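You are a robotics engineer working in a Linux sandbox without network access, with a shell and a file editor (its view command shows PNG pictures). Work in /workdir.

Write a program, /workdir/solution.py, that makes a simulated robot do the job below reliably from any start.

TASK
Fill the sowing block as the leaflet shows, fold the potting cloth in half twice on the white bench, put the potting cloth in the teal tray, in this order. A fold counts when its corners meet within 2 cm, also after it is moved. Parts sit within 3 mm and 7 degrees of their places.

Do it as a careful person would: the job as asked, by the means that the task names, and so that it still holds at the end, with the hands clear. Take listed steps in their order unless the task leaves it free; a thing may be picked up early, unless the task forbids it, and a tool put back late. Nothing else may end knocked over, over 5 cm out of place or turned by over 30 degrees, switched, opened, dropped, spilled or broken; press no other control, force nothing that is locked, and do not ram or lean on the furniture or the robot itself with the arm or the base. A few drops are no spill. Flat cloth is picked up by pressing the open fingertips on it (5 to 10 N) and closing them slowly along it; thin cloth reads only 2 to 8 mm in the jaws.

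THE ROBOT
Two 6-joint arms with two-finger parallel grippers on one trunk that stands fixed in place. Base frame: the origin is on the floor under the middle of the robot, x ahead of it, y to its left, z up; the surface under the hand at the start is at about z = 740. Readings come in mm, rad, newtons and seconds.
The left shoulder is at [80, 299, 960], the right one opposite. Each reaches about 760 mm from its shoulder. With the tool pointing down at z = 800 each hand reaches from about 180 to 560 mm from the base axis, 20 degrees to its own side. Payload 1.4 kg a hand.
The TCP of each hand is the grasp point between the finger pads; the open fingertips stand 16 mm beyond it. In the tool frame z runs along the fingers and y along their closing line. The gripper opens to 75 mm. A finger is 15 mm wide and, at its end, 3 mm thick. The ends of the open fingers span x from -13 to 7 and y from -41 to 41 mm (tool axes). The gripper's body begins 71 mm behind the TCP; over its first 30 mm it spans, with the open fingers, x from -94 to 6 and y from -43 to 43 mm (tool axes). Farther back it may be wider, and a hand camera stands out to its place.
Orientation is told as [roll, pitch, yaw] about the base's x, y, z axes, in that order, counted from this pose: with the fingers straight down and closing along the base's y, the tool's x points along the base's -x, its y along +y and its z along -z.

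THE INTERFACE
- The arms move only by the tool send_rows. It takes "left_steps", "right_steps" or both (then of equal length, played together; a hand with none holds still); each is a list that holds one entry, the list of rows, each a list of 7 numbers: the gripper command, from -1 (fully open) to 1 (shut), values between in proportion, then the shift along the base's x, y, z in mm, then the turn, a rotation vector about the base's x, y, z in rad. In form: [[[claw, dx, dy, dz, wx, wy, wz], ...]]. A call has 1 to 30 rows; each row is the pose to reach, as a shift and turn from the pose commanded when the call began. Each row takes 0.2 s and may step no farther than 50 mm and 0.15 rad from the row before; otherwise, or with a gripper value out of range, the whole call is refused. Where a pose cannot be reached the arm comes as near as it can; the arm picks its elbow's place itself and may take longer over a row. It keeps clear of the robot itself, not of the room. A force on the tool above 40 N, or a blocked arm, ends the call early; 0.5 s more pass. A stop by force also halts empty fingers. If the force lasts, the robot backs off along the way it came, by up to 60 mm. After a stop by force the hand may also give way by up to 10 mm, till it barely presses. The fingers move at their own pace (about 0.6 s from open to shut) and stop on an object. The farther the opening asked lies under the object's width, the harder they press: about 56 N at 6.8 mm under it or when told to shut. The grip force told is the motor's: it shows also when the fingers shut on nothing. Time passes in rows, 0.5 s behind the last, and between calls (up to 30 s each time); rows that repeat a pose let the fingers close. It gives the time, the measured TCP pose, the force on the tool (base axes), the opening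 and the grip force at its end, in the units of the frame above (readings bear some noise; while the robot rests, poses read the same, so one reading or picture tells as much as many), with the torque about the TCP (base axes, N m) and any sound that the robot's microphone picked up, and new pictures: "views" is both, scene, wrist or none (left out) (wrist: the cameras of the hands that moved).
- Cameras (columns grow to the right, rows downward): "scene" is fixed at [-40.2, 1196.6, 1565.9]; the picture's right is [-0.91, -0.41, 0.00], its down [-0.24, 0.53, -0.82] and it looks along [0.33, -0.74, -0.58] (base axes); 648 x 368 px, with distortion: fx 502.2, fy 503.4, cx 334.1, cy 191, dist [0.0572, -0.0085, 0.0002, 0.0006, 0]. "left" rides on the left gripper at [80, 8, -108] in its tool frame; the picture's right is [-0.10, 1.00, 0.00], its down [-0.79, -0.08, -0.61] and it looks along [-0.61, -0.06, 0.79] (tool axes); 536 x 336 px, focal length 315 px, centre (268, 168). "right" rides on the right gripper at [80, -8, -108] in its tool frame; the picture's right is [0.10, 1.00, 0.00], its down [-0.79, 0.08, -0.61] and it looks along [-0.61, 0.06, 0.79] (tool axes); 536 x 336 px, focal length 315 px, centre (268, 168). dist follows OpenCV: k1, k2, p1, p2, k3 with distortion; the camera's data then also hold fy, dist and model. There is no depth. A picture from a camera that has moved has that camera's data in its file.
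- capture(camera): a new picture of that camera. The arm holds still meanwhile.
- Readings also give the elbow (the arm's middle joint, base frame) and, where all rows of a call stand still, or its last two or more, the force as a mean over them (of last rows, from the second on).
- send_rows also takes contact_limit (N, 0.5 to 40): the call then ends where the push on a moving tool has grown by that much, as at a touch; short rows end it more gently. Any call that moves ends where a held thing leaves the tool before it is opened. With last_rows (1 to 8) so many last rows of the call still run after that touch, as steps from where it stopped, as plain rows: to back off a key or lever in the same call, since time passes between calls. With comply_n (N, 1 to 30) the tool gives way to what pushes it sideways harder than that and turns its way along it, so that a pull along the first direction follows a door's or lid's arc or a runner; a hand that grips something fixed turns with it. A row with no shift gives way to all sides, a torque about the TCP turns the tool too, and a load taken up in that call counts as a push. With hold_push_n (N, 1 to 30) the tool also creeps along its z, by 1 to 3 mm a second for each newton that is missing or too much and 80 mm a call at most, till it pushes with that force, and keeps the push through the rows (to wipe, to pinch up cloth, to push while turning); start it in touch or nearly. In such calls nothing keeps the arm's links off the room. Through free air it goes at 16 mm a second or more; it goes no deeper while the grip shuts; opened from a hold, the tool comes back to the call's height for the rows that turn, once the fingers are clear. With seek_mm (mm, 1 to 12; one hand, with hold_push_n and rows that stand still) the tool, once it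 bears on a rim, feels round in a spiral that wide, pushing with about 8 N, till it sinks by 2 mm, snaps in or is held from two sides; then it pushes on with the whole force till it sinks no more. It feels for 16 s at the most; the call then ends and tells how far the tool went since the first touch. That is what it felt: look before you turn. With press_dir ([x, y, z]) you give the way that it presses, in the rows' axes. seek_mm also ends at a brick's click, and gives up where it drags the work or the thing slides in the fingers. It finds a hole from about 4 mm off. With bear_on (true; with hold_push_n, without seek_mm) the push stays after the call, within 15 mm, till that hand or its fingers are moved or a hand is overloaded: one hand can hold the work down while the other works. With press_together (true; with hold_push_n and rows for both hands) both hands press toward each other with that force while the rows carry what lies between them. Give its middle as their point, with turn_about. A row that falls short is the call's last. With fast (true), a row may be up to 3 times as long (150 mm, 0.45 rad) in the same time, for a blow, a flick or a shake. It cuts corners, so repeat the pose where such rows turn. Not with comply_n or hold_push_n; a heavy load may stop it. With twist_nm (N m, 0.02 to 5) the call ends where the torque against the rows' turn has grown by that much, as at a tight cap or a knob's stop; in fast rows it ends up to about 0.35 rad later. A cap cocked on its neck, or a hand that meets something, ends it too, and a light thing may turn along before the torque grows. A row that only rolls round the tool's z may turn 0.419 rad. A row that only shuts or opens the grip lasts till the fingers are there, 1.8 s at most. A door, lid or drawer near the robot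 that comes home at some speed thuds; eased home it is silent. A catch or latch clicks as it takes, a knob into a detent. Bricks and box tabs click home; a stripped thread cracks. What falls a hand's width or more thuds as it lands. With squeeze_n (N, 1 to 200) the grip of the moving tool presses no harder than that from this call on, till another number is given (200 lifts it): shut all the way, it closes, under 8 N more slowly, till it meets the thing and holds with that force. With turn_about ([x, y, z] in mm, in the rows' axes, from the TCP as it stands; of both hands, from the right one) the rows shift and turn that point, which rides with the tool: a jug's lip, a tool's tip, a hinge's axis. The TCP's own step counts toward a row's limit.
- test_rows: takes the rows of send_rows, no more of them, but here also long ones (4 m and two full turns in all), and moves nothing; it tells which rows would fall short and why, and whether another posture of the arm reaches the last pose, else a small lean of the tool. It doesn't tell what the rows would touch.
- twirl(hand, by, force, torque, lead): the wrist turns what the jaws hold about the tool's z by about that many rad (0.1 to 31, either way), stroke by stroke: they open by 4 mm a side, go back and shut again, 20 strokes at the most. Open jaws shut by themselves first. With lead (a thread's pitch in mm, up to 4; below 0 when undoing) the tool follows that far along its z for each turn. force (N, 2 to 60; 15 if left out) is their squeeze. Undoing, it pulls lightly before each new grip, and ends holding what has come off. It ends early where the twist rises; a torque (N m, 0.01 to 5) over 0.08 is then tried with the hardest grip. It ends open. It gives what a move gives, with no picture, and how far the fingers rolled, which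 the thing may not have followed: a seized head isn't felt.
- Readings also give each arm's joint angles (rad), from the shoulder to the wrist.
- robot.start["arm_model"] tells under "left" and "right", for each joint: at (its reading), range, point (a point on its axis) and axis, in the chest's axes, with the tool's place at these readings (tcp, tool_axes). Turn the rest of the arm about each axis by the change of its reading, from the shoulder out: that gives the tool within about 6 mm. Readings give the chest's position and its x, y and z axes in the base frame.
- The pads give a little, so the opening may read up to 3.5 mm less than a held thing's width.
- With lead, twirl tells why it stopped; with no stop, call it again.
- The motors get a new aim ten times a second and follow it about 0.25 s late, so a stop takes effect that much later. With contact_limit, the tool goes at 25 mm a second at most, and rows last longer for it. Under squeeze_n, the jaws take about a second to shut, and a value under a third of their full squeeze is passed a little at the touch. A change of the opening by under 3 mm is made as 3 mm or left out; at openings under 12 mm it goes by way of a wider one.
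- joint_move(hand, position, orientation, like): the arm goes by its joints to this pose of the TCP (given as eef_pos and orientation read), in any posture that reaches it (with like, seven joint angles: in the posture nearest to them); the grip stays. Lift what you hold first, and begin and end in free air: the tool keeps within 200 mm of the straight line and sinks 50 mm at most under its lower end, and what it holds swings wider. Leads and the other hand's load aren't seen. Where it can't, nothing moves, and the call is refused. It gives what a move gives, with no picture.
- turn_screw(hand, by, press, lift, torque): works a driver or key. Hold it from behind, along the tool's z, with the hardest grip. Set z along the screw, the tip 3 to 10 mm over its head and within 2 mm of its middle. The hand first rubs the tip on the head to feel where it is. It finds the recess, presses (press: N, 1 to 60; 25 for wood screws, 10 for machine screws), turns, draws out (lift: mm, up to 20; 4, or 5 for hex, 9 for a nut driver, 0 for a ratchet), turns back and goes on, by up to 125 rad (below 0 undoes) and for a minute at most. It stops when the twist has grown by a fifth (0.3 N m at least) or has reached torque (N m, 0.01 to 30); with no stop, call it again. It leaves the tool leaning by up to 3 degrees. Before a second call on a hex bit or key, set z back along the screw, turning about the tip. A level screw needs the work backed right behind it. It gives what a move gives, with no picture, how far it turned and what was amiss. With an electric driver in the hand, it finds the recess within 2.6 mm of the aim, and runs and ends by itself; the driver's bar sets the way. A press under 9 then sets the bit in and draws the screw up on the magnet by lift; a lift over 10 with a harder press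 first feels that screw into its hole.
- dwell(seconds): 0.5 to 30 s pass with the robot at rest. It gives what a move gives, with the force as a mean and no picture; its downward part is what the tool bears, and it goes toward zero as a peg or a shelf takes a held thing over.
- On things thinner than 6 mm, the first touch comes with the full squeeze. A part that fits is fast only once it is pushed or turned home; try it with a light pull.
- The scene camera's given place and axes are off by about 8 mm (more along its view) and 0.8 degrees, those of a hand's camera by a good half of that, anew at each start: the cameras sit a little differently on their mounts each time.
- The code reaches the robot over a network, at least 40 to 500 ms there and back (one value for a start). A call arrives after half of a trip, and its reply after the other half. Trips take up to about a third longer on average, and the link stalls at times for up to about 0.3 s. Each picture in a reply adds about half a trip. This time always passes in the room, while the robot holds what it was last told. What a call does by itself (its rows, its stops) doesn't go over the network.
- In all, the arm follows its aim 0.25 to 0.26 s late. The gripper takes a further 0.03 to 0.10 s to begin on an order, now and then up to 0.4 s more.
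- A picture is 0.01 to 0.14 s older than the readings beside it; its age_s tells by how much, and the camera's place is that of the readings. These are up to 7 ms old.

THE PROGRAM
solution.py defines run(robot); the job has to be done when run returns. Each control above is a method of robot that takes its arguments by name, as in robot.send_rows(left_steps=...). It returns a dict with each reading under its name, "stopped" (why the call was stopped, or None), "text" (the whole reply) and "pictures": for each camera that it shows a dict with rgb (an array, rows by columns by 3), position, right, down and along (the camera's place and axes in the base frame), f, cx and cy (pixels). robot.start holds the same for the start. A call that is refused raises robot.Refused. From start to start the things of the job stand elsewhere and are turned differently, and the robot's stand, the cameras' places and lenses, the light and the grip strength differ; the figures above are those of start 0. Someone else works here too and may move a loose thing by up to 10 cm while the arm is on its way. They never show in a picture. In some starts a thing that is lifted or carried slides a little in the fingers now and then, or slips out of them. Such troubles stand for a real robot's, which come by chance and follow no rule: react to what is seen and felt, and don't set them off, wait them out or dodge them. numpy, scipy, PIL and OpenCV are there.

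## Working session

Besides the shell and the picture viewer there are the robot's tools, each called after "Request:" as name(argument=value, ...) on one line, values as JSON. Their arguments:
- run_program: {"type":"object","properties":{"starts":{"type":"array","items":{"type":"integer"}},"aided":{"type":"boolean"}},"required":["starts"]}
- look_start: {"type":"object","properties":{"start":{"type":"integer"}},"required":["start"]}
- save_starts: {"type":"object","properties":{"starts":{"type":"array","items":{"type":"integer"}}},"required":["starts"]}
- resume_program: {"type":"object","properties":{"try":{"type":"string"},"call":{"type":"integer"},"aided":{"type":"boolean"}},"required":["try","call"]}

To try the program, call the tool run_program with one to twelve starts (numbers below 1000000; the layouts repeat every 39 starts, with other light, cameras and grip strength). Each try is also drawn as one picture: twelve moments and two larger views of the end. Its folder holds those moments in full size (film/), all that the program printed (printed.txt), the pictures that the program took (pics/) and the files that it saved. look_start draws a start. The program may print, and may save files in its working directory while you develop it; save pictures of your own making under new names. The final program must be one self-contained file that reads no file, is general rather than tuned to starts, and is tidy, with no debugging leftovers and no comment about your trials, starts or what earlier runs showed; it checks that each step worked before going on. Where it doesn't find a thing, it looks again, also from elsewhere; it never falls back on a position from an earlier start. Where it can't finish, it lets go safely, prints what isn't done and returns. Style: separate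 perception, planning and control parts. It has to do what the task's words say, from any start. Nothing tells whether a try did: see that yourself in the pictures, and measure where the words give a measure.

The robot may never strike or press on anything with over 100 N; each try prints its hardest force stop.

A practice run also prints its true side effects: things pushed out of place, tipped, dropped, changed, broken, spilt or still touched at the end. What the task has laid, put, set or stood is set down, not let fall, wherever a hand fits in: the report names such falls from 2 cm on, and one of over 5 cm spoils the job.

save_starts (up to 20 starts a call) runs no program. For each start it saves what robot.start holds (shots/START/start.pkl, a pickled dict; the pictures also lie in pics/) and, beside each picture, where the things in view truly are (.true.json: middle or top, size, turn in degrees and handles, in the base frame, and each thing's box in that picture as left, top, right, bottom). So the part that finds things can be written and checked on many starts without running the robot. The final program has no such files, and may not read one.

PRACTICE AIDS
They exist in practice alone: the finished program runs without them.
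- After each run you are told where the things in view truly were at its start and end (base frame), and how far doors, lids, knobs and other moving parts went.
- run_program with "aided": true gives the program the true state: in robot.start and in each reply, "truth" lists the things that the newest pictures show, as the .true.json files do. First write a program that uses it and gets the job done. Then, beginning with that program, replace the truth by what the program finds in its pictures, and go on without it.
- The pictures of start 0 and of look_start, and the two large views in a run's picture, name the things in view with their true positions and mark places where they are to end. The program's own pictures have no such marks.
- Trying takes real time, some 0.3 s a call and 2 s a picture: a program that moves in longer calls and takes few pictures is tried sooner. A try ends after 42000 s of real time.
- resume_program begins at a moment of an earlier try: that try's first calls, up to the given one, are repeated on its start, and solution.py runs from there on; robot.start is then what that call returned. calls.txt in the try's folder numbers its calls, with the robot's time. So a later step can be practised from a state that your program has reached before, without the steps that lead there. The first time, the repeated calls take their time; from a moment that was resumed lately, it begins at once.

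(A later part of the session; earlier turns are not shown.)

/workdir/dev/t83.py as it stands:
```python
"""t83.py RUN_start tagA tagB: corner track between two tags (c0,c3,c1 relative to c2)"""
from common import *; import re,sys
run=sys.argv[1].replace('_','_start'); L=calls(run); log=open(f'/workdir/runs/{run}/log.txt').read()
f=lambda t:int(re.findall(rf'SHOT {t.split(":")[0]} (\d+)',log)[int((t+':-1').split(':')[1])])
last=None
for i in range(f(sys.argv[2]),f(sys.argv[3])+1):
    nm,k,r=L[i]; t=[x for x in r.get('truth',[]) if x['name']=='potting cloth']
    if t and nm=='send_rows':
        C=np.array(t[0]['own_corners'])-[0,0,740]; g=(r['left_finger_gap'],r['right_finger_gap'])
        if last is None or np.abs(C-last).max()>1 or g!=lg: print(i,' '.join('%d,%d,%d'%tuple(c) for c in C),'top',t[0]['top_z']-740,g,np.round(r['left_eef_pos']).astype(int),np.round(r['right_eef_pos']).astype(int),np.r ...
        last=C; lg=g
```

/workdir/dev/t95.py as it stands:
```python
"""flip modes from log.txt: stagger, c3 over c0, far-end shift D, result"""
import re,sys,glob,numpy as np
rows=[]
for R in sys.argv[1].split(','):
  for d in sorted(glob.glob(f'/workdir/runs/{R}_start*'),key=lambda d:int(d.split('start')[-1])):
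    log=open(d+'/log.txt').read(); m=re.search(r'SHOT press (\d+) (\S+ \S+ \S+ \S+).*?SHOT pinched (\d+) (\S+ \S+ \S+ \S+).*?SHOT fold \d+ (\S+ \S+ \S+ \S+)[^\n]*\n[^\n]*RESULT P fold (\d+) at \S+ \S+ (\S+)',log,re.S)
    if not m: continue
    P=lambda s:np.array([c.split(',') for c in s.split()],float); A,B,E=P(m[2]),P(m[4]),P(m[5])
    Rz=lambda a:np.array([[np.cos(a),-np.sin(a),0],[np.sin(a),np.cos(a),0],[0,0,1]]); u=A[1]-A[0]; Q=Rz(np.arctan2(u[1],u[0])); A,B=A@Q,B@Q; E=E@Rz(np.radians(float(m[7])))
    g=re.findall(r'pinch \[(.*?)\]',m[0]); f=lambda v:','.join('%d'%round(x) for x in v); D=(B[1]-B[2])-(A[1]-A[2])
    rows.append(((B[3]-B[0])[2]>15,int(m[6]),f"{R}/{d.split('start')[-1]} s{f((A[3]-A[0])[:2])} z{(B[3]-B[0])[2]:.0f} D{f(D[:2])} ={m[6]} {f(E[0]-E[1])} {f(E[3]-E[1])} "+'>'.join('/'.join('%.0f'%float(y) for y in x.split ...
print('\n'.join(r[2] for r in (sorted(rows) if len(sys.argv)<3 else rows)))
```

View /workdir/view/a.png

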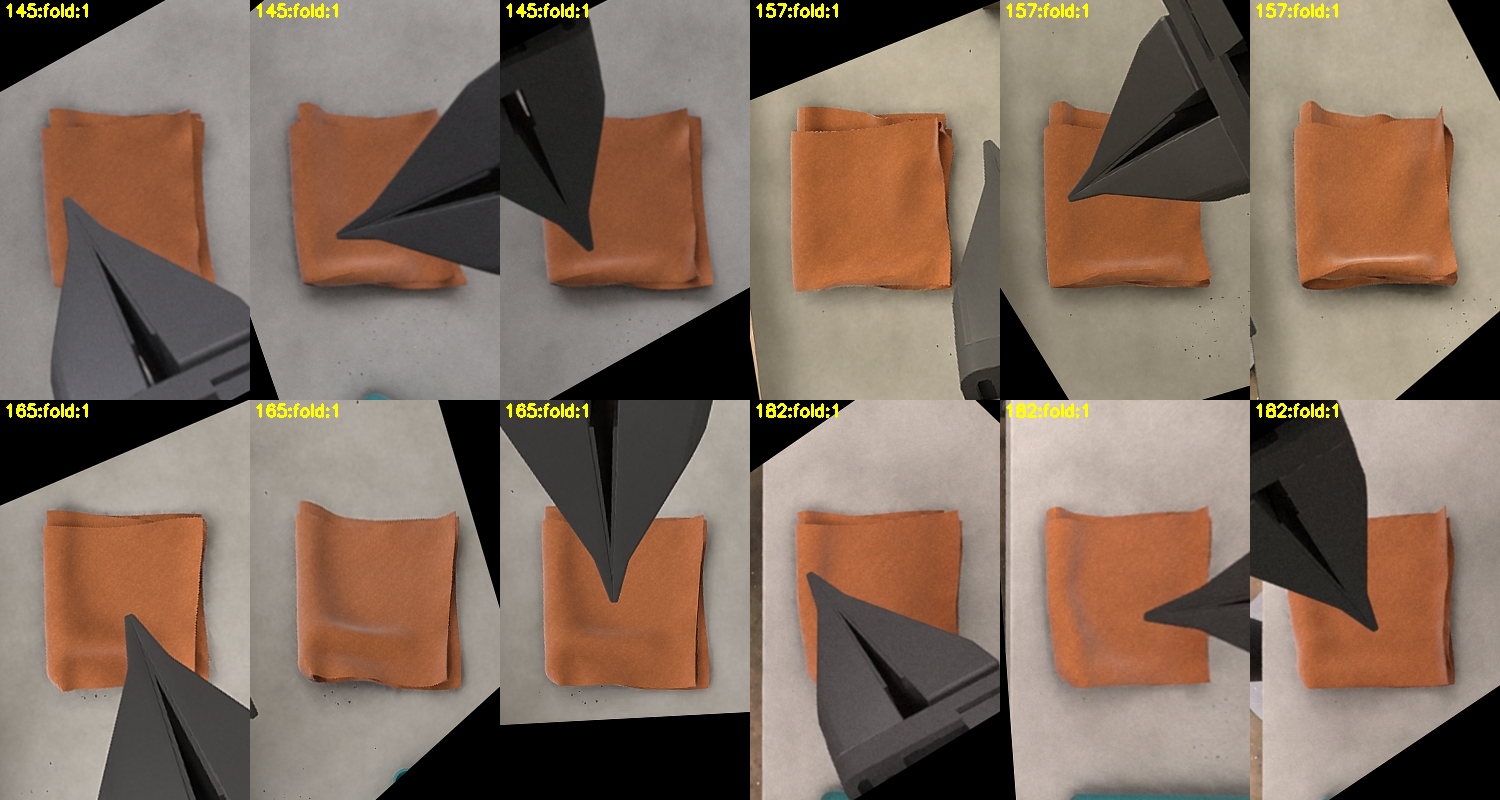

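```bash
cd /workdir/dev && cat t74.py; cat common.py | head -40; ls ../runs/*/log.pkl | sed 's/_start.*//' | sort | uniq -c | tail -22
```

```text
"""t74.py RUNS : where the left fingers stood relative to the true corners at the first flip press, and the outcome"""
from common import *; import re,sys,glob,os
os.chdir('/tmp'); sys.path.insert(0,'/workdir/dev'); from lib import *
rows=[]
for R in sys.argv[1].split(','):
  for d in sorted(glob.glob(f'/workdir/runs/{R}_start*')):
    run=d.split('/')[-1]; log=open(d+'/log.txt').read()
    if 'SHOT press' not in log or 'SHOT pinched' not in log: continue
    L=calls(run); cal=pickle.load(open(d+'/cal.pkl','rb')); rig=Rig(cal.get('start') or L[0][2],'left'); rig.errors,rig.mount=cal['rigs']['left']
    a=int(re.search(r'SHOT press (\d+)',log).group(1)); b=int(re.search(r'SHOT pinched (\d+)',log).group(1))
    def C(i):
        while True:
            t=[x for x in L[i][2].get('truth',[]) if x['name']=='potting cloth']
            if t: return np.array(t[0]['own_corners'])
            i-=1
    r=L[a-1][2]; T=rig.tool(rig.kinematics.inverse(read_pose(r,'left'))); g=r['left_finger_gap']; c=C(a); e=C(b)
    u=(c[1]-c[0])*[1,1,0]; u/=np.linalg.norm(u); v=np.cross(UP,u); A=np.array([u,v,UP])
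    tips=apply(T,np.array([[0,s*g/2,16] for s in(1,-1)])); tips=tips[np.argsort(tips@u)]
    o,i0,i3=A@(tips[0]-c[0]),A@(tips[1]-c[0]),A@(tips[1]-c[3]); D=A@((e[1]-e[2])-(c[1]-c[2])); z=(e[0]-e[3])
    pin=re.findall(r'pinch (?:l |\[)([\d.]+)',log[log.index('SHOT press'):log.index('SHOT pinched')])
    rows.append((i3[0],f'{run:13s} out {o[0]:5.1f} in0 {i0[0]:4.1f},{i0[1]:5.1f} in3 {i3[0]:4.1f},{i3[1]:5.1f} dz {tips[1][2]-tips[0][2]:4.1f} z03 {(c[0]-c[3])[2]:3.0f}| D {D[0]:3.0f},{D[1]:3.0f} z {z[2]:3.0f} {" ".join(pin)}'))
for k,t in sorted(rows): print(t)
import pickle, json, numpy as np, cv2
def load(s):
    return pickle.load(open(f'/workdir/shots/{s}/start.pkl','rb'))
def truth(s):
    T={}
    for c in ('scene','left','right'):
        for t in json.load(open(f'/workdir/shots/{s}/pics/000_{c}.true.json'))['things']:
            T.setdefault(t['name'],t)
    return T
def save(name,rgb):
    cv2.imwrite('/workdir/view/'+name, cv2.cvtColor(np.ascontiguousarray(rgb),cv2.COLOR_RGB2BGR))
def grid(ims,n):
    h=max(i.shape[0] for i in ims); w=max(i.shape[1] for i in ims)
    out=np.zeros((h*((len(ims)+n-1)//n),w*n,3),np.uint8)
    for k,i in enumerate(ims):
        out[(k//n)*h:(k//n)*h+i.shape[0],(k%n)*w:(k%n)*w+i.shape[1]]=i
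    return out
def label(im,t):
    im=np.ascontiguousarray(im).copy()
    cv2.putText(im,str(t),(4,16),cv2.FONT_HERSHEY_SIMPLEX,0.55,(255,255,0),2)
    return im
from scipy.spatial.transform import Rotation as Rot
def up(i,k): return cv2.resize(np.ascontiguousarray(i),None,fx=k,fy=k,interpolation=cv2.INTER_CUBIC)
def rlog(d): return pickle.load(open(f'/workdir/runs/{d}/log.pkl','rb'))
def calls(d):
    f=open(f'/workdir/runs/{d}/log.pkl','rb'); out=[]
    while True:
        try: out.append(pickle.load(f))
        except Exception: return out
def scatter(x,y,c=None,xl=None,yl=None,title='',size=260,step=None):
    x,y=np.asarray(x,float),np.asarray(y,float); xl=xl or (x.min(),x.max()); yl=yl or (y.min(),y.max()); im=np.full((size,size,3),255,np.uint8)
    f=lambda a,b:(int((a-xl[0])/(xl[1]-xl[0])*size),int(size-(b-yl[0])/(yl[1]-yl[0])*size))
    if step:
        for a in np.arange(np.ceil(xl[0]/step)*step,xl[1],step): cv2.line(im,f(a,yl[0]),f(a,yl[1]),(225,)*3 if a else (120,)*3)
        for a in np.arange(np.ceil(yl[0]/step)*step,yl[1],step): cv2.line(im,f(xl[0],a),f(xl[1],a),(225,)*3 if a else (120,)*3)
    c=np.zeros(len(x)) if c is None else (np.asarray(c,float)-np.min(c))/(np.ptp(c)+1e-9)
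    for a,b,k in zip(x,y,c): cv2.circle(im,f(a,b),2,(int(255*k),0,int(255*(1-k))),-1)
    cv2.rectangle(im,(0,0),(size-1,size-1),(0,0,0)); cv2.putText(im,title,(4,14),0,.45,(0,0,0)); return im
      6 ../runs/049
      2 ../runs/051
     10 ../runs/052
      9 ../runs/053
      9 ../runs/054
      2 ../runs/056
      1 ../runs/058
      1 ../runs/086
      1 ../runs/087
      1 ../runs/088
      1 ../runs/089
      1 ../runs/090
      1 ../runs/091
      1 ../runs/092
      1 ../runs/093
      1 ../runs/094
     12 ../runs/095
     12 ../runs/096
      1 ../runs/097
      1 ../runs/098
      1 ../runs/099
     12 ../runs/100
```

```bash
cd /workdir/dev && cat cw.py v1.py p1.py mkres.py mkat.py y1.py devhead.py build.sh; cat ../src/60_control.py
```

```text
FARM={16:(309.1,319.4),55:(306.4,332.4),94:(301.1,256.2),133:(279.7,277.1),172:(293.9,264.8),211:(303.7,253.7),250:(324.6,272.0)}
ints=lambda a:' '.join('%d'%round(v) if v==v else '-' for v in np.ravel(a))
def setup(robot):
    global SHOT
    robot,W=begin(robot); F=Folding(W); T=robot.T; F.robot=robot
    F.number=next((k for k,v in FARM.items() if np.abs(np.array(robot.start['left_eef_pos'][:2])-v).max()<1.5),W.number)
    W.places={p:pose_of([*T[p.name]['centre'][:2],BENCH]) for p in PARTS if p.name in T}; init=Site.__init__
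    def site(s,*a):
        init(s,*a); s.boxes['block']=(s.boxes['block'][0],np.r_[Block.HALF,15]); s.boxes.update({p.name:(P,np.array([16,16,80])) for p,P in W.places.items() if P[1,3]<260})
    Site.__init__=site
    def shot(tag):
        W.body.read(robot.dwell(seconds=.5)); robot.capture(camera='scene'); t=T['potting cloth']; C=np.array(t['own_corners']); n=_CLOCK[0]
        if tag in('gathered','pinched','hang','laid','gripped','in','beak','under','over','press','push'):
            for a in W.body.arms: robot.capture(camera=a.side)
        say('SHOT',tag,n,' '.join('%d,%d,%d'%tuple(c-[0,0,740]) for c in C),'top',int(t['top_z']-740),'g',W.left.gap,W.right.gap)
        if tag in('start','slid','fold','tray'):
            c=F.cloth; D=apply(np.linalg.inv(c.frame),C)[:,:2]; kind={Cloth.OPEN:'O',Cloth.STRIP:'S',Cloth.PACKET:'P'}[c.outline]
            d=lambda i,j:np.linalg.norm(C[i]-C[j]); sp=0 if kind=='O' else max(d(0,3),d(1,2)) if kind=='S' else max(d(i,j) for i in range(4) for j in range(4))
            say('RESULT',kind,tag,round(sp),'at',ints(place_of(c.frame)/[1,1,DEG]),'|',' '.join('%d,%d'%tuple(np.round(p)) for p in D)); say('OFFS',kind,' | '.join(map(ints,c.offsets.reshape(4,5))))
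    SHOT=shot; return F
def run(robot):
    F=setup(robot); v=dict(V.get(F.number,{})); say('RESULT',v); vary(F,v)
    try: F.fold_once(); F.fold_again(); F.put_away()
    except Exception: say('RESULT FAILED',traceback.format_exc()[-300:]); SHOT('end')
V={}
def vary(F,v): pass
def run(robot):
    F=setup(robot); T=F.robot.T; F.workplace.places={}; L,R=F.arms; B=F.body
    F.watch.edge=EDGE; F.watch.tray=Trace(Tray.OUTER,frame_at(TRAY,TRAY[2]*DEG),np.zeros(20))
    F.cloth=Trace(KIND,frame_at(AT,AT[2]*DEG),np.array(OFFS)); vary(F)
    try:
        if KIND is Cloth.STRIP: F.fold_again()
        if REST: F.put_away()
    except Exception: say('RESULT FAILED',traceback.format_exc()[-300:]); SHOT('end')
"""mkres.py 084_69: dev/resdata.py with resume(robot) -> recorder, workplace"""
import sys,pickle,os,numpy as np
run,n=sys.argv[1].split('_'); d=f'/workdir/runs/{run}_start{n}'; c=pickle.load(open(d+'/cal.pkl','rb'))
st=c.get('start') or pickle.load(open(f'/workdir/shots/{n}/start.pkl','rb'))
def plain(x):
    if isinstance(x,dict): return {k:plain(v) for k,v in x.items() if k not in('rgb','text','truth')}
    if isinstance(x,(list,tuple)): return [plain(v) for v in x]
    return x.tolist() if hasattr(x,'tolist') else x
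open('/workdir/dev/resdata.py','w').write('START='+repr(plain(st))+'\nCAL='+repr(plain({k:c[k] for k in('block','rigs')}))+'''
def begin(robot):
    robot=Recorder(robot); st=dict(START); r=robot.dwell(seconds=.5); st.update({k:v for k,v in r.items() if k!='pictures'})
    for p in st['pictures'].values(): p['rgb']=np.full((336,536,3),128,np.uint8)
    robot.start=START; W=Workplace(robot); W.block=np.array(CAL['block']); W.number=None
    for a in W.body.arms:
        a.rig.errors,a.rig.mount=map(np.array,CAL['rigs'][a.side]); a.read(r); a.take_stock(); a.opening=a.gap
    return robot,W
''')
"""mkat.py 096_126 call: state of the cloth at that call -> atdata.py"""
import sys,re,pickle
run,n=sys.argv[1].split('_'); call=int(sys.argv[2])
log=''.join(l for l in open(f'/workdir/runs/{run}_start{n}/log.txt') if re.match(r'\[\d+ ',l) and int(l[1:].split()[0])<=call+1 and ('SHOT' not in l))
g=lambda w:[float(x) for x in re.findall(rf'search {w} \(array\(\[(.*?)\]',log)[-1].split(',')]
k,o=re.findall(r'OFFS (\w) (.*)',log)[-1]
open('atdata.py','w').write(f"EDGE={max(160,pickle.load(open('layouts.pkl','rb'))[int(n)%39]['edge'])}; TRAY={g('teal tray')}; AT={g('potting cloth')}; KIND=Cloth.{dict(S='STRIP',P='PACKET',O='OPEN')[k]}; OFFS=[{','.join('np.nan' if x=='-' else x+'.' for x in o.replace('|','').split())}]\nREST=True\ndef vary(F): pass\n")
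ints=lambda a:' '.join('%d'%round(v) if v==v else '-' for v in np.ravel(a))
_run=run
def run(robot):
    global SHOT
    LIMIT[0]=3500; robot=Recorder(robot); T=robot.T; box=[]; init=Folding.__init__
    def keep(s,w): init(s,w); box.append(s)
    Folding.__init__=keep
    def shot(tag):
        F=box[0]; W=F.workplace; n=_CLOCK[0]
        if tag=='start': pickle.dump(dict(start=robot.start,block=W.block,rigs={a.side:(a.rig.errors,a.rig.mount) for a in W.body.arms}),open('cal.pkl','wb'))
        if 'potting cloth' not in T: return say('SHOT-',tag,n,'g',W.left.gap,W.right.gap)
        if tag in('setback','fold','patted'): robot.capture(camera='scene')
        t=T['potting cloth']; C=np.array(t['own_corners'])
        say('SHOT',tag,n,' '.join('%d,%d,%d'%tuple(c-[0,0,740]) for c in C),'top',int(t['top_z']-740),'g',W.left.gap,W.right.gap)
        if tag in('start','slid','fold','tray'):
            c=F.cloth; D=apply(np.linalg.inv(c.frame),C)[:,:2]; kind={Cloth.OPEN:'O',Cloth.STRIP:'S',Cloth.PACKET:'P'}[c.outline]
            d=lambda i,j:np.linalg.norm(C[i]-C[j]); sp=0 if kind=='O' else max(d(0,3),d(1,2)) if kind=='S' else max(d(i,j) for i in range(4) for j in range(4))
            say('RESULT',kind,tag,round(sp),'at',ints(place_of(c.frame)/[1,1,DEG]),'|',' '.join('%d,%d'%tuple(np.round(p)) for p in D)); say('OFFS',kind,' | '.join(map(ints,c.offsets.reshape(4,5))))
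    SHOT=shot; _run(robot); say('END')
import pickle, time, traceback
_TXT=open('log.txt','w'); _CLOCK=[0,0]; LIMIT=[1300]
def say(*a): print(f'[{_CLOCK[0]} {_CLOCK[1]:.0f}s]',*a,file=_TXT,flush=True)
np.set_printoptions(precision=2,suppress=True,linewidth=200)
class Recorder:
    def __init__(s,robot):
        s.robot=robot; s.start=robot.start; s.Refused=robot.Refused; s.f=open('log.pkl','wb'); pickle.dump(('start',{},robot.start),s.f); s.T={}; s.note(robot.start)
    def note(s,r):
        for t in r.get('truth',[]): s.T.setdefault(t['name'],{}).update(t)
    def __getattr__(s,n):
        def call(**k):
            r=getattr(s.robot,n)(**k); pickle.dump((n,k,r),s.f); s.f.flush(); _CLOCK[0]+=1; _CLOCK[1]=r.get('time_s',_CLOCK[1]); s.note(r); s.last=r
            if _CLOCK[1]>LIMIT[0]: LIMIT[0]=1e9; raise TimeoutError('dev limit')
            if r.get('stopped') or (n=='send_rows' and 'out of reach' in r['text']): say('STOP',r['stopped'] or [l[:5]+l[l.find('(row'):] for l in r['text'].split(chr(10)) if 'out of reach' in l])
            return r
        return call
def mark(view,tag,outline=None,pose=None,usable=None,pts=()):
    im=(view.edges**2-8).clip(0,255)
    if usable is not None: im[usable<.5]=im[usable<.5]*[1,.75,1]+[20,0,20]
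    im=im.clip(0,255).astype(np.uint8)
    if outline is not None: pts=apply(pose,outline(apply(np.linalg.inv(pose),view.camera[:3,3]))[0])
    for u in (view.project(np.array(pts))+.5 if len(pts) else ()):
        if 0<=u[0]<im.shape[1] and 0<=u[1]<im.shape[0]: im[int(u[1]),int(u[0])]=(0,255,255)
    cv2.imwrite(f'm{_CLOCK[0]:04d}_{tag}.jpg',np.ascontiguousarray(im[::-1,::-1,::-1]),[1,92])
SHOT=lambda tag:None
MODE=['H']
#!/bin/bash
# build.sh [experiment.py] : dev build with recorder;  build.sh final : tidy build
cd /workdir
if [ "$1" = final ]; then cat src/*.py | grep -v '# DEV$' > solution.py; else
cat src/*.py dev/devhead.py > dev/lib.py
if [ -n "$1" ]; then (cd dev; cat lib.py cals.py "$@") > solution.py; else cat dev/lib.py dev/devrun.py > solution.py; fi; fi
python3 -m py_compile solution.py


# ======================================================================================================
# Control
# ======================================================================================================

class Arm:
    """One arm's readings and commands. The command leads the wanted joints by the lag that friction causes.

    The load is a list of hulls in the tool frame.
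    """

    FRICTION = np.array([1.5, 4.0, 2.0, 0.7, 1.0, 1.2]) / 1000
    STIFFNESS = np.array([80.0, 80.0, 80.0, 12.0, 12.0, 12.0]) * 1000

    def __init__(self, start, side):
        self.side, self.rig = side, Rig(start, side)
        self.kinematics = self.rig.kinematics
        self.touching = True
        self.read(start)
        self.take_stock()
        self.opening, self.load = self.gap, []

    def read(self, reply):
        self.joints = self.kinematics.inverse(read_pose(reply, self.side))
        self.gap = reply[self.side + "_finger_gap"]
        self.force = np.array(reply[self.side + "_contact_force"])
        if not self.touching:
            self.lag = self.command - self.joints

    def take_stock(self):
        """Go on from where the arm stands, as the robot does after a call that ended early."""
        self.command, self.lag, self.drift = self.joints, np.zeros(6), np.zeros(6)

    @property
    def pose(self):
        return self.rig.tool(self.joints)

    @property
    def balls(self):
        return arm_balls(self.kinematics, self.joints)

    @property
    def wanted(self):
        return self.command - self.lag

    @property
    def goal(self):
        return self.rig.tool(self.wanted)

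    def bearing(self, joints, force):
        """How far the soft joints must be led past their values for the fingertips to press down with a force."""
        def height(values):
            return apply(self.kinematics.forward(values), Hand.TIP * UP)[..., 2]

        return force * (height(joints)[..., None] - height(joints[..., None, :] + 1e-4 * np.eye(6))) / 1e-4 / self.STIFFNESS

    def rows(self, commands, gaps):
        origin = self.kinematics.forward(self.command)
        return [[float(np.clip(1 - 2 * gap / Hand.OPEN, -1, 1)), *map(float, twist_between(origin, pose))]
                for pose, gap in zip(self.kinematics.forward(commands), gaps)]


class Body:
    """Moves the arms and takes their pictures."""

    def __init__(self, robot):
        self.robot = robot
        self.left, self.right = self.arms = Arm(robot.start, "left"), Arm(robot.start, "right")

    def other(self, arm):
        return self.right if arm is self.left else self.left

    def read(self, reply):
        for arm in self.arms:
            arm.read(reply)
        return reply

    @staticmethod
    def in_rows(ways):
        """The ways at one length, with joint values put in where a step is too long for a row."""
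        count = max(len(way) for way in ways.values())
        full = np.array([np.r_[[arm.wanted], way, np.repeat(way[-1:], count - len(way), 0)] for arm, way in ways.items()])
        poses = np.array([arm.kinematics.forward(way + arm.lag) for arm, way in zip(ways, full)])
        steps = twist_between(poses[:, :-1].reshape(-1, 4, 4), poses[:, 1:].reshape(-1, 4, 4)).reshape(len(ways), count, 2, 3)
        parts = (np.linalg.norm(steps, axis=3) / [44, 0.135]).max((0, 2)).astype(int) + 1
        full = np.concatenate([np.linspace(full[:, k], full[:, k + 1], part + 1)[1:] for k, part in enumerate(parts)])
        ways = {arm: full[:, k] for k, arm in enumerate(ways)}
        return (ways, count) if len(full) == count else Body.in_rows(ways)

    def play(self, ways, gaps=None, rest=0, touching=False, **options):
        """Lead arms through wanted joint values while their fingers go evenly to new gaps.

        Tells whether all rows ran. In free air the lag is measured anew at the end.
        """
        ways, count = self.in_rows(ways)
        tracks = {}
        for arm, way in ways.items():
            way = np.r_[way, np.repeat(way[-1:], rest, 0)]
            ahead = way[np.minimum(np.arange(len(way)) + 1, len(way) - 1)] - np.r_[[arm.wanted], way[:-1]]
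            lags = []
            for step in ahead:
                drift = np.where(np.abs(step) > 0.0004, np.sign(step), arm.drift)
                arm.lag, arm.drift = arm.lag + arm.FRICTION * (drift - arm.drift), drift
                lags.append(arm.lag)
            gap = (gaps or {}).get(arm, arm.opening)
            tracks[arm] = way + lags, np.interp(np.arange(1, len(way) + 1), [0, count], [arm.opening, gap])
        for first in range(0, count + rest, 30):
            part = {arm: (commands[first:first + 30], widths[first:first + 30]) for arm, (commands, widths) in tracks.items()}
            steps = {arm.side + "_steps": [arm.rows(*part[arm])] for arm in part}
            reply = self.robot.send_rows(views="none", **steps, **options)
            for arm, (commands, widths) in part.items():
                arm.command, arm.opening, arm.touching = commands[-1], widths[-1], touching
            self.read(reply)
            if reply["stopped"] or "out of reach" in reply["text"]:
                for arm in part:
                    arm.take_stock()
                return False
        return True

    def allows(self, arm, poses):
        """Whether the robot finds these tool poses within its reach and clear of itself."""
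        rows = arm.rows(arm.rig.joints_for(poses), [arm.opening] * len(poses))
        return "short" not in self.robot.test_rows(**{arm.side + "_steps": [rows]})["text"]

    def follow_all(self, courses, step=30.0, gaps=None, **options):
        """Move tools in straight lines through equally many poses each, in step with each other."""
        stops = np.array([[arm.goal, *poses] for arm, poses in courses.items()])
        lines = np.concatenate([poses_between(stops[:, k], stops[:, k + 1], step) for k in range(stops.shape[1] - 1)])
        return self.play({arm: arm.rig.joints_for(lines[:, k]) for k, arm in enumerate(courses)}, gaps, **options)

    def follow(self, arm, poses, step=30.0, **options):
        return self.follow_all({arm: poses}, step, **options)

    def travel(self, arm, joints, gap=None):
        """Go from one raised posture to another."""
        if np.abs(joints - arm.wanted).max() < 0.02 and gap in (None, arm.opening):
            return True
        way = high_way(arm.kinematics, arm.wanted, joints, arm.load, self.other(arm).balls)
        return self.play({arm: way}, None if gap is None else {arm: gap}, rest=1)

    def settle(self, arm, pose, point, across=0.6, upright=2.0, tries=6):
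        """Correct the arm till a point that rides with the tool is where the pose puts it; tells whether it is.

        Small level misses are left to the wrist, whose friction throws the tool off least.
        """
        for _ in range(tries):
            miss = apply(arm.pose, point) - apply(pose, point)
            say('   settle',miss,twist_between(pose,arm.pose)[3:]/DEG)  # DEV
            if np.hypot(*miss[:2]) < across and abs(miss[2]) < upright:
                return True
            steps = np.eye(6)[3:5] * 0.001
            slopes = (apply(arm.rig.tool(arm.joints + steps), point) - apply(arm.pose, point)).T
            turns = np.linalg.solve(slopes[:2], -0.85 * miss[:2])
            if abs(miss[2] + slopes[2] @ turns) < upright and np.abs(turns).max() < 25:
                self.play({arm: (arm.wanted + turns @ steps)[None]}, rest=1)
            else:
                self.follow(arm, [nudged(arm.pose, 0.8 * twist_between(arm.pose, pose))], 3.0, rest=1)
        return False

    def grip(self, arm, gap, force=200):
        """Open or shut the fingers, and tell the gap that they reach."""
        self.play({arm: arm.wanted[None]}, {arm: gap}, rest=1, touching=True, squeeze_n=force)
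        return arm.gap

    def look(self, arm):
        """A picture taken at rest."""
        for _ in range(3):
            before = arm.pose
            self.read(self.robot.dwell(seconds=0.5))
            if np.abs(twist_between(before, arm.pose) * [1, 1, 1, 150, 150, 150]).max() < 1.0:
                break
        other = [centre + radius * grid_of(*[[-1, 1]] * 3) for centre, radius in zip(*self.other(arm).balls)]
        return View(self.robot.capture(camera=arm.side)["pictures"][arm.side], arm.rig, arm.joints, arm.gap, arm.load, other)
```

```bash
cd /workdir/dev && time python3 t74.py 095,096,100
```

```text
100_start145  out  -7.4 in0 37.7,-17.4 in3 31.2,-10.8 dz  1.2 z03  -2| D   5, -6 z  -1 2.4
095_start66   out  -6.6 in0 41.3,-19.2 in3 32.4,-15.8 dz  1.6 z03  -2| D   0,  1 z -29 8.2 7.5 4.8
100_start183  out  -8.2 in0 39.4,-16.3 in3 33.2,-12.7 dz  1.2 z03  -2| D   0,  0 z  -7 8.2 3.5 3.5
095_start84   out  -6.3 in0 39.7,-18.3 in3 33.9,-15.0 dz  1.6 z03  -2| D   2, -2 z  -3 4.3 4.3 4.3
095_start82   out  -5.7 in0 40.3,-17.5 in3 33.9,-14.1 dz  1.3 z03  -2| D   1,  1 z -30 9.8 7.6 2.9
096_start144  out  -6.0 in0 40.0,-17.7 in3 34.0,-14.6 dz  1.7 z03  -2| D  -0, -1 z  -4 4.2
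100_start176  out  -5.8 in0 39.6,-17.8 in3 34.2,-14.3 dz  1.4 z03  -2| D   0,  0 z  -4 4.2
095_start75   out  -7.9 in0 39.4,-19.7 in3 34.2,-14.1 dz  1.6 z03  -2| D   1,  0 z  -3 5.0
095_start88   out  -5.3 in0 42.2,-18.1 in3 34.6,-15.3 dz  1.3 z03  -4| D  10,-13 z -33 5.3 5.3 5.3
096_start135  out  -5.4 in0 42.1,-18.3 in3 34.8,-11.5 dz  1.7 z03  -2| D  -0,  1 z -27 5.9 5.9
100_start182  out  -8.2 in0 40.1,-17.5 in3 34.9,-11.7 dz  1.7 z03  -2| D   1,  0 z  -5 4.7
096_start119  out  -6.4 in0 40.2,-19.7 in3 34.9,-16.1 dz  1.6 z03  -2| D  -1,  1 z  -4 4.4
096_start143  out  -6.1 in0 42.4,-19.8 in3 35.5,-16.7 dz  1.6 z03  -7| D   8, -9 z  -4 6.7 4.6
100_start165  out  -6.9 in0 40.5,-16.6 in3 35.8,-12.2 dz  1.6 z03  -3| D   0,  0 z  -2 4.9
100_start156  out  -4.2 in0 42.1,-18.7 in3 35.9,-15.0 dz  1.7 z03  -2| D   0,  0 z  -7 7.6 8.3 8.6
096_start141  out  -6.5 in0 41.0,-18.2 in3 36.0,-15.2 dz  1.5 z03  -2| D   3, -2 z  -4 6.2
096_start117  out  -5.9 in0 41.2,-17.6 in3 36.1,-14.7 dz  1.6 z03  -4| D   1, -1 z  -5 4.4
095_start76   out  -2.8 in0 42.5,-15.6 in3 36.2,-12.1 dz  1.5 z03  -2| D   1,  0 z  -4 4.3
095_start74   out  -5.7 in0 41.5,-18.4 in3 36.3,-14.6 dz  1.6 z03  -2| D  -0,  1 z  -5 6.4 5.5
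095_start68   out  -4.7 in0 42.8,-20.1 in3 36.4,-14.5 dz  1.6 z03  -2| D   0,  0 z  -5 4.0
095_start73   out  -4.8 in0 42.6,-16.5 in3 36.6,-12.8 dz  1.4 z03  -2| D   6, -6 z  -5 5.7
100_start180  out  -5.7 in0 41.8,-17.4 in3 36.8,-13.4 dz  1.7 z03  -2| D   0,  0 z  -4 5.6
095_start41   out  -4.8 in0 42.2,-17.1 in3 36.9,-13.5 dz  1.5 z03  -2| D  -0,  1 z  -4 4.8 4.8 4.8
096_start127  out  -3.1 in0 42.8,-17.1 in3 37.0,-13.0 dz  1.5 z03  -2| D  -0,  1 z  -6 6.8 7.6 8.0
096_start126  out  -5.8 in0 42.2,-19.4 in3 37.2,-15.5 dz  1.9 z03  -2| D   0,  0 z  -4 7.0 4.2
095_start85   out  -4.4 in0 42.3,-17.9 in3 37.9,-14.3 dz  1.3 z03  -2| D  -1,  1 z  -3 7.3 3.8
096_start155  out  -5.0 in0 42.9,-18.5 in3 37.9,-13.3 dz  1.6 z03  -2| D  -0,  1 z  -4 6.4 5.1
096_start151  out  -4.7 in0 42.3,-17.5 in3 38.5,-13.1 dz  1.3 z03  -4| D  -1, -0 z  -5 7.0 6.2
100_start177  out  -3.5 in0 44.1,-18.5 in3 39.4,-13.0 dz  1.8 z03  -2| D  -2,  1 z  -9 7.6 3.2
100_start157  out  -3.9 in0 43.7,-16.9 in3 39.5,-15.4 dz  1.6 z03  -7| D  14,-15 z -10 9.6 10.1 8.3
095_start77   out  15.1 in0 62.4, -5.4 in3 40.9,-18.3 dz  1.5 z03   0| D   7,-10 z -19 2.7
real	0m6.372s
user	0m4.176s
sys	0m2.020s
```

```bash
cd /workdir/dev && for r in 100_145 100_157 095_73 095_88 096_143 096_141 100_165; do echo $r; python3 t83.py $r press:0 pinched:0 | cut -c1-105; done
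```

```text
100_145
507 313,115,1 633,93,1 636,94,3 319,108,3 top 18.0 (48.0, 44.0) [326 107 755] [326 -35 759] [-2.  1. 15.]
508 344,108,2 629,94,1 627,101,2 344,95,4 top 27.0 (2.4, 3.6) [344 103 756] [343 -36 759] [-1.  0. 17.] [
509 346,106,6 629,94,1 627,101,2 345,93,7 top 28.0 (2.4, 3.2) [346  99 761] [342 -33 762] [ 0. -1. -2.] [
510 345,108,19 629,94,1 627,101,2 344,95,20 top 42.0 (2.4, 3.2) [345 101 773] [346 -26 777] [-0. -1. -1.]
100_157
498 296,-1,1 610,-36,1 616,-36,3 300,-3,8 top 17.0 (47.1, 43.7) [315  -6 757] [ 300 -158  754] [-0. -0. 1
499 327,-10,2 609,-37,1 614,-36,3 326,-9,14 top 25.0 (9.6, 8.8) [329  -9 757] [ 316 -159  756] [-4.  0. 1
500 320,-7,1 609,-37,1 614,-36,3 317,-8,14 top 24.0 (24.2, 24.2) [326  -9 757] [ 312 -157  755] [-2.  0. 
501 331,-9,1 609,-37,1 614,-36,3 329,-10,14 top 27.0 (10.1, 3.6) [332  -9 757] [ 320 -158  755] [-3. -0. 
502 328,-6,1 608,-37,1 614,-36,3 325,-9,14 top 30.0 (23.9, 3.6) [332 -10 757] [ 319 -158  755] [ 0.  0. 1
503 336,-8,2 608,-37,1 614,-36,3 333,-10,15 top 28.0 (8.3, 3.6) [336 -10 756] [ 320 -158  755] [-3.  1. 1
504 332,-6,1 608,-37,1 613,-36,3 329,-12,13 top 30.0 (23.1, 3.6) [336 -10 756] [ 319 -158  755] [ 0.  0. 
505 338,-8,2 607,-35,1 601,-19,1 336,-16,12 top 30.0 (3.4, 3.6) [336 -10 756] [ 320 -158  755] [-3.  0. 1
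506 339,-11,6 607,-35,1 601,-19,1 337,-19,16 top 35.0 (3.1, 3.6) [337 -14 763] [ 321 -157  756] [-2.  1. 
507 337,-9,20 607,-35,1 601,-19,1 335,-17,30 top 47.0 (3.1, 3.6) [335 -13 777] [ 321 -152  773] [-1. -0. 
095_73
503 361,-6,1 675,-81,1 680,-80,3 366,-11,3 top 17.0 (47.5, 43.7) [373 -19 758] [ 350 -158  756] [ 1. -1. 
504 391,-14,3 670,-78,1 675,-76,3 390,-19,7 top 27.0 (5.7, 3.5) [388 -22 758] [ 368 -161  757] [-3.  1. 1
505 392,-18,5 670,-78,1 675,-76,3 390,-22,10 top 28.0 (4.9, 3.2) [388 -28 764] [ 367 -159  758] [ 2. -1. 
506 395,-17,19 669,-76,1 670,-68,1 394,-21,24 top 44.0 (4.1, 3.2) [391 -26 778] [ 370 -154  773] [-1. -0.
095_88
577 357,22,1 676,-33,1 681,-31,2 364,18,5 top 17.0 (47.5, 44.1) [376   5 757] [ 355 -114  763] [-1.  2. 1
578 389,13,4 668,-35,1 670,-28,1 387,3,36 top 36.0 (5.3, 8.7) [391   2 758] [ 370 -118  762] [-2.  1. 15.
579 389,13,4 668,-35,1 670,-28,1 387,3,36 top 36.0 (5.3, 24.3) [391   2 758] [ 364 -116  763] [-3.  1. 16
580 389,13,4 668,-35,1 670,-28,1 387,3,36 top 36.0 (5.3, 11.4) [391   2 758] [ 370 -119  761] [-3.  1. 16
581 389,13,4 668,-35,1 670,-28,1 387,3,36 top 36.0 (5.3, 24.3) [391   2 758] [ 364 -116  763] [-3.  2. 15
582 389,13,4 668,-35,1 670,-28,1 387,3,36 top 36.0 (5.3, 12.2) [391   2 758] [ 371 -119  762] [-3.  0. 16
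583 389,13,4 668,-35,1 670,-28,1 387,3,36 top 36.0 (5.3, 23.9) [391   2 758] [ 364 -116  763] [-2.  2. 16
584 389,13,4 668,-35,1 670,-28,1 387,3,36 top 36.0 (5.3, 12.2) [391   2 758] [ 371 -119  762] [-2.  1. 16
585 389,12,7 668,-35,1 666,-18,1 385,2,39 top 39.0 (4.2, 12.2) [390  -1 764] [ 370 -114  767] [ 1. -1. -1
586 394,11,21 669,-35,1 666,-18,1 391,1,54 top 54.0 (3.8, 12.2) [396  -2 778] [ 379 -110  781] [ 0. -2. -
096_143
549 331,26,1 648,32,1 653,34,3 338,23,8 top 17.0 (48.5, 44.6) [350  17 756] [ 356 -122  757] [ 0.  1. 16.
550 362,23,3 646,31,1 648,35,2 363,20,8 top 23.0 (6.7, 5.3) [366  17 756] [ 374 -122  757] [-3.  2. 18.] 
551 356,25,1 646,31,1 648,35,2 356,19,6 top 23.0 (24.0, 5.3) [365  16 756] [ 374 -122  757] [-0.  1. 14.]
552 369,24,3 646,32,1 643,42,1 369,18,7 top 24.0 (4.6, 5.3) [371  17 756] [ 374 -122  757] [-2.  1. 16.] 
553 372,20,6 646,32,1 643,42,1 372,14,10 top 27.0 (4.1, 4.6) [375  10 761] [ 373 -120  759] [ 1. -0.  1.]
554 368,25,18 646,31,1 643,42,1 368,19,22 top 39.0 (4.1, 4.6) [370  14 773] [ 378 -113  775] [ 1. -0. -1.
096_141
525 327,2,1 643,1,1 647,3,3 332,-1,3 top 18.0 (47.5, 43.5) [343 -13 760] [ 348 -150  756] [ 0.  1. 15.] [
526 358,1,2 643,-2,1 647,0,3 358,-3,7 top 18.0 (6.2, 5.1) [360 -13 761] [ 365 -149  757] [-3.  1. 17.] [-
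527 360,-3,6 643,-2,1 647,0,3 359,-7,11 top 23.0 (4.6, 4.9) [360 -20 768] [ 366 -148  760] [ 2. -1. -1.] 
528 360,-1,17 641,0,1 642,4,3 360,-5,21 top 37.0 (4.1, 4.9) [363 -16 778] [ 369 -140  775] [-0.  1. -0.] 
100_165
509 335,43,1 654,-3,1 657,-1,3 339,38,4 top 18.0 (47.4, 43.9) [355  29 757] [ 335 -106  758] [-2.  2. 18.
510 366,35,2 650,-6,1 653,-4,3 366,32,4 top 27.0 (4.9, 4.1) [373  27 757] [ 352 -108  758] [-3.  2. 19.] 
511 367,33,2 650,-6,1 653,-4,3 366,31,5 top 27.0 (4.8, 3.7) [373  22 760] [ 352 -106  760] [ 0. -1.  0.] 
512 367,35,16 650,-6,1 653,-4,3 366,32,18 top 42.0 (4.8, 3.7) [374  25 773] [ 357 -101  776] [-3.  1.  1.
```

```bash
cd /workdir/dev && cat p2.py; ls -lt *.py | head -30; for r in $(ls ../runs | sed 's/_start.*//' | sort | uniq -c | awk '$2>=57{print $2":"$1}'); do echo -n "$r "; done; grep -h "RESULT {" ../runs/0{57,58,59,60,61,62,63,64,65,66,67,68,82,83}_*/log.txt | sed 's/.*RESULT//' | sort | uniq -c | sort -rn | head -40
```

```text
from common import *; import re,sys
ims=[]
for st in sys.argv[2].split(','):
    run=f'{sys.argv[1]}_start{st}'; log=open(f'/workdir/runs/{run}/log.txt').read(); L=calls(run)
    m=re.search(r'haul.*\n(?:.*\n)*?\[(\d+) \d+s\]   unmoved(.*)',log); n=int(m[1]); print(st,m[2])
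    p=L[n][2]['pictures']['right']; ims.append(label(p['rgb'][::-1,::-1].copy(),st))
save('a.png',grid(ims,2))
-rw-r--r-- 1 agent agent 144707 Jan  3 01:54 lib.py
-rw-r--r-- 1 agent agent    251 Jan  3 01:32 atdata.py
-rw-r--r-- 1 agent agent   5215 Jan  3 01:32 resdata.py
-rw-r--r-- 1 agent agent    758 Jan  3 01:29 mkat.py
-rw-r--r-- 1 agent agent    430 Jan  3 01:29 p1.py
-rw-r--r-- 1 agent agent    204 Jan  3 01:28 k.py
-rw-r--r-- 1 agent agent   1062 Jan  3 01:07 p1_tray30.py
-rw-r--r-- 1 agent agent   1213 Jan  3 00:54 u12.py
-rw-r--r-- 1 agent agent   1157 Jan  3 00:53 u11.py
-rw-r--r-- 1 agent agent    916 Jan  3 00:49 u10.py
-rw-r--r-- 1 agent agent    485 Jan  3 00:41 u9.py
-rw-r--r-- 1 agent agent    725 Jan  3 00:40 u8.py
-rw-r--r-- 1 agent agent   1008 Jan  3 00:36 u7.py
-rw-r--r-- 1 agent agent      1 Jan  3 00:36 devrun.py
-rw-r--r-- 1 agent agent   1157 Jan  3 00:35 u6.py
-rw-r--r-- 1 agent agent    496 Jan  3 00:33 u4.py
-rw-r--r-- 1 agent agent   1371 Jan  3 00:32 u5.py
-rw-r--r-- 1 agent agent    885 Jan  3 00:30 u3.py
-rw-r--r-- 1 agent agent    766 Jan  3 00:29 u2.py
-rw-r--r-- 1 agent agent    335 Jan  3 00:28 u1.py
-rw-r--r-- 1 agent agent   1159 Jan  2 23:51 e2.py
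-rw-r--r-- 1 agent agent    814 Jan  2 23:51 t99.py
-rw-r--r-- 1 agent agent   3687 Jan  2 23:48 e1.py
-rw-r--r-- 1 agent agent   1055 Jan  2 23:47 t98.py
-rw-r--r-- 1 agent agent    581 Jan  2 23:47 t97.py
-rw-r--r-- 1 agent agent   1297 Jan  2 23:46 t96.py
-rw-r--r-- 1 agent agent   1190 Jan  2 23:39 t95.py
-rw-r--r-- 1 agent agent   1666 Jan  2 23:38 t74.py
-rw-r--r-- 1 agent agent   2456 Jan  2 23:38 t84.py
-rw-r--r-- 1 agent agent    222 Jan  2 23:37 t94.py
057:10 058:10 059:10 060:12 061:12 062:1 063:12 064:1 065:12 066:12 067:12 068:12 069:1 070:1 071:1 072:1 073:1 074:1 075:1 076:1 077:1 078:1 079:1 080:1 081:1 082:12 083:1 084:12 086:1 087:1 088:1 089:1 090:1 091:1 092:1 093:1 094:1 095:12 096:12 097:1 098:1 099:1 100:12      78  {}
      4  {'x': 1}
      4  {'x': -3}
      4  {'x': -1}
      4  {'bite': 9, 'lean': 40}
      4  {'bite': 6, 'lean': 40}
      4  {'bite': 12, 'lean': 40}
      1  {'side': 20}
      1  {'redo': (1,)}
      1  {'redo': (0,)}
      1  {'redo': (0, 1)}
      1  {'d': 2.2, 'F': 22}
      1  {'d': 2, 'F': 22, 'G': 47, 'side': 20}
      1  {'d': 1, 'F': 12}
      1  {'G': 47}
      1  {'G': 42}
      1  {'F1': 4, 'd': 1.8, 'F': 18}
      1  {'F1': 4, 'd': 1.8, 'F': 18, 'G': 47}
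      1  {'F1': 3, 'd': 2, 'F': 20}grep: ../runs/062_*/log.txt: No such file or directory
grep: ../runs/064_*/log.txt: No such file or directory
grep: ../runs/083_*/log.txt: No such file or directory
```

```bash
cd /workdir/dev && python3 t95.py 066,067,068,082,083 | cut -c1-90
```

```text
Traceback (most recent call last):
  File "/workdir/dev/t95.py", line 6, in <module>
    log=open(d+'/log.txt').read(); m=re.search(r'SHOT press (\d+) (\S+ \S+ \S+ \S+).*?SHOT pinched (\d+) (\S+ \S+ \S+ \S+).*?SHOT fold \d+ (\S+ \S+ \S+ \S+)[^\n]*\n[^\n]*RESULT P fold (\d+) at \S+ \S+ (\S+)',log,re.S)
        ~~~~^^^^^^^^^^^^^^
FileNotFoundError: [Errno 2] No such file or directory: '/workdir/runs/083_start2/log.txt'
```

```bash
cd /workdir/dev && python3 t95.py 066,067,068,082 | cut -c1-80; ls ../runs/083_start2 ../runs/082_start2 | head -30
```

```text
068/17 s6,-4 z4 D0,1 =12 -3,5,11 2,0,12 4/5
067/172 s6,-5 z4 D1,-1 =13 3,4,12 7,-3,11 7/9>6/11>6/11
067/211 s6,-3 z4 D1,0 =14 0,4,13 3,-1,12 6/5>6/5
068/19 s5,-5 z2 D0,0 =14 4,3,12 7,0,12 4/9>4/8>4/8
068/3 s5,-4 z4 D0,1 =14 3,2,12 7,-3,12 4/4
068/5 s6,-6 z3 D0,2 =14 0,2,12 5,-4,12 6/6
082/13 s5,-1 z3 D0,2 =14 -2,6,13 3,2,13 9/7>8/5>8/5
067/23 s4,-4 z4 D0,0 =15 4,-2,13 8,-3,12 4/6>4/6
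067/55 s4,-4 z3 D0,1 =15 4,0,14 6,0,12 4/4
082/2 s5,-3 z4 D2,0 =15 0,0,13 3,-6,12 6/3
082/250 s6,0 z5 D0,0 =15 8,3,6 14,0,5 4/2
066/2 s6,-2 z4 D1,0 =16 9,0,11 11,-6,11 4/4
067/11 s6,-3 z4 D3,-2 =16 10,3,9 12,1,10 7/5>6/5
067/13 s4,-5 z6 D1,0 =16 8,3,12 10,-3,12 7/4>4/4
068/9 s5,-4 z2 D0,0 =16 7,3,14 9,-3,13 7/4>6/4>4/4
066/172 s6,-3 z3 D0,0 =17 10,3,14 11,-4,11 7/8>6/12>5/11
068/8 s6,-4 z3 D0,1 =17 9,0,12 11,-7,11 6/11>6/11>6/11
082/16 s5,0 z14 D0,1 =17 7,-2,15 9,-6,11 9/3>4/3
066/11 s5,-4 z5 D0,-1 =18 9,-3,13 13,-3,11 4/5
066/12 s6,-4 z5 D2,-2 =18 11,-3,14 15,-2,11 4/7>4/6
068/0 s6,-5 z4 D-1,0 =18 4,6,17 6,1,15 7/6>4/6
068/1 s5,-4 z5 D-1,0 =18 -3,7,16 0,-1,16 7/4>8/4>8/4
068/15 s8,-6 z13 D-1,2 =18 8,-3,14 8,-11,12 10/9>8/7>8/8
067/16 s5,-3 z4 D4,-3 =19 -5,11,12 10,7,15 4/4
082/94 s5,-4 z4 D0,-1 =19 -3,12,15 1,7,14 7/5>7/5>4/5
067/2 s6,-6 z10 D0,0 =20 8,-1,15 9,-13,13 8/5>3/5
066/16 s6,-4 z5 D0,1 =25 17,-1,16 19,-5,15 6/5
066/13 s6,-3 z10 D0,0 =27 13,-4,19 15,-18,14 3/10>3/12>3/10
082/172 s4,-3 z4 D21,-24 =32 -18,23,12 -6,17,16 4/3
068/21 s6,-2 z30 D0,0 =14 7,2,12 11,-3,5 4/3
082/11 s8,-1 z30 D0,1 =14 6,3,13 9,0,4 9/5>3/5
082/133 s4,-2 z20 D1,0 =14 -8,5,11 3,-2,7 7/4>9/4>10/4
082/23 s9,1 z30 D0,0 =14 1,3,14 9,0,4 4/5
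066/133 s6,-3 z28 D-1,0 =15 5,1,13 9,-5,10 10/4>6/4
067/133 s7,-4 z28 D2,1 =15 3,5,14 9,-5,9 9/11>10/10>3/9
082/12 s6,1 z29 D0,0 =15 3,5,14 10,2,8 6/9>3/4
066/94 s8,-3 z30 D0,1 =16 8,-5,13 12,-9,7 4/4
067/250 s8,-5 z30 D1,1 =16 8,-3,14 11,-8,6 5/5
067/94 s7,-3 z31 D-1,1 =16 -1,7,9 13,0,5 11/5>10/5>10/5
082/211 s7,-2 z30 D0,1 =16 1,2,16 7,2,8 9/9>3/6>3/3
066/23 s6,-6 z28 D1,2 =17 7,-6,14 12,-5,6 8/8>8/4>9/3
067/12 s6,-1 z30 D1,1 =17 7,2,16 12,-2,12 8/4>3/4
066/55 s8,-5 z29 D2,1 =19 9,-3,13 15,-11,5 4/10>4/4
066/250 s6,-3 z30 D2,0 =20 -3,-6,19 9,-7,5 10/8>4/11>4/8
066/211 s7,-3 z29 D1,0 =25 5,-6,21 21,-14,5 8/11>3/9>3/8
068/18 s9,-5 z30 D0,0 =26 12,-11,20 23,-10,6 8/6>3/6
082/55 s6,-1 z31 D1,1 =218 -155,-139,6 9,4,8 10/2>10/2>10/2
../runs/082_start2:
cal.pkl
calls.txt
film.png
log.txt
printed.txt
solution.py

../runs/083_start2:
calls.txt
film.png
printed.txt
solution.py
```

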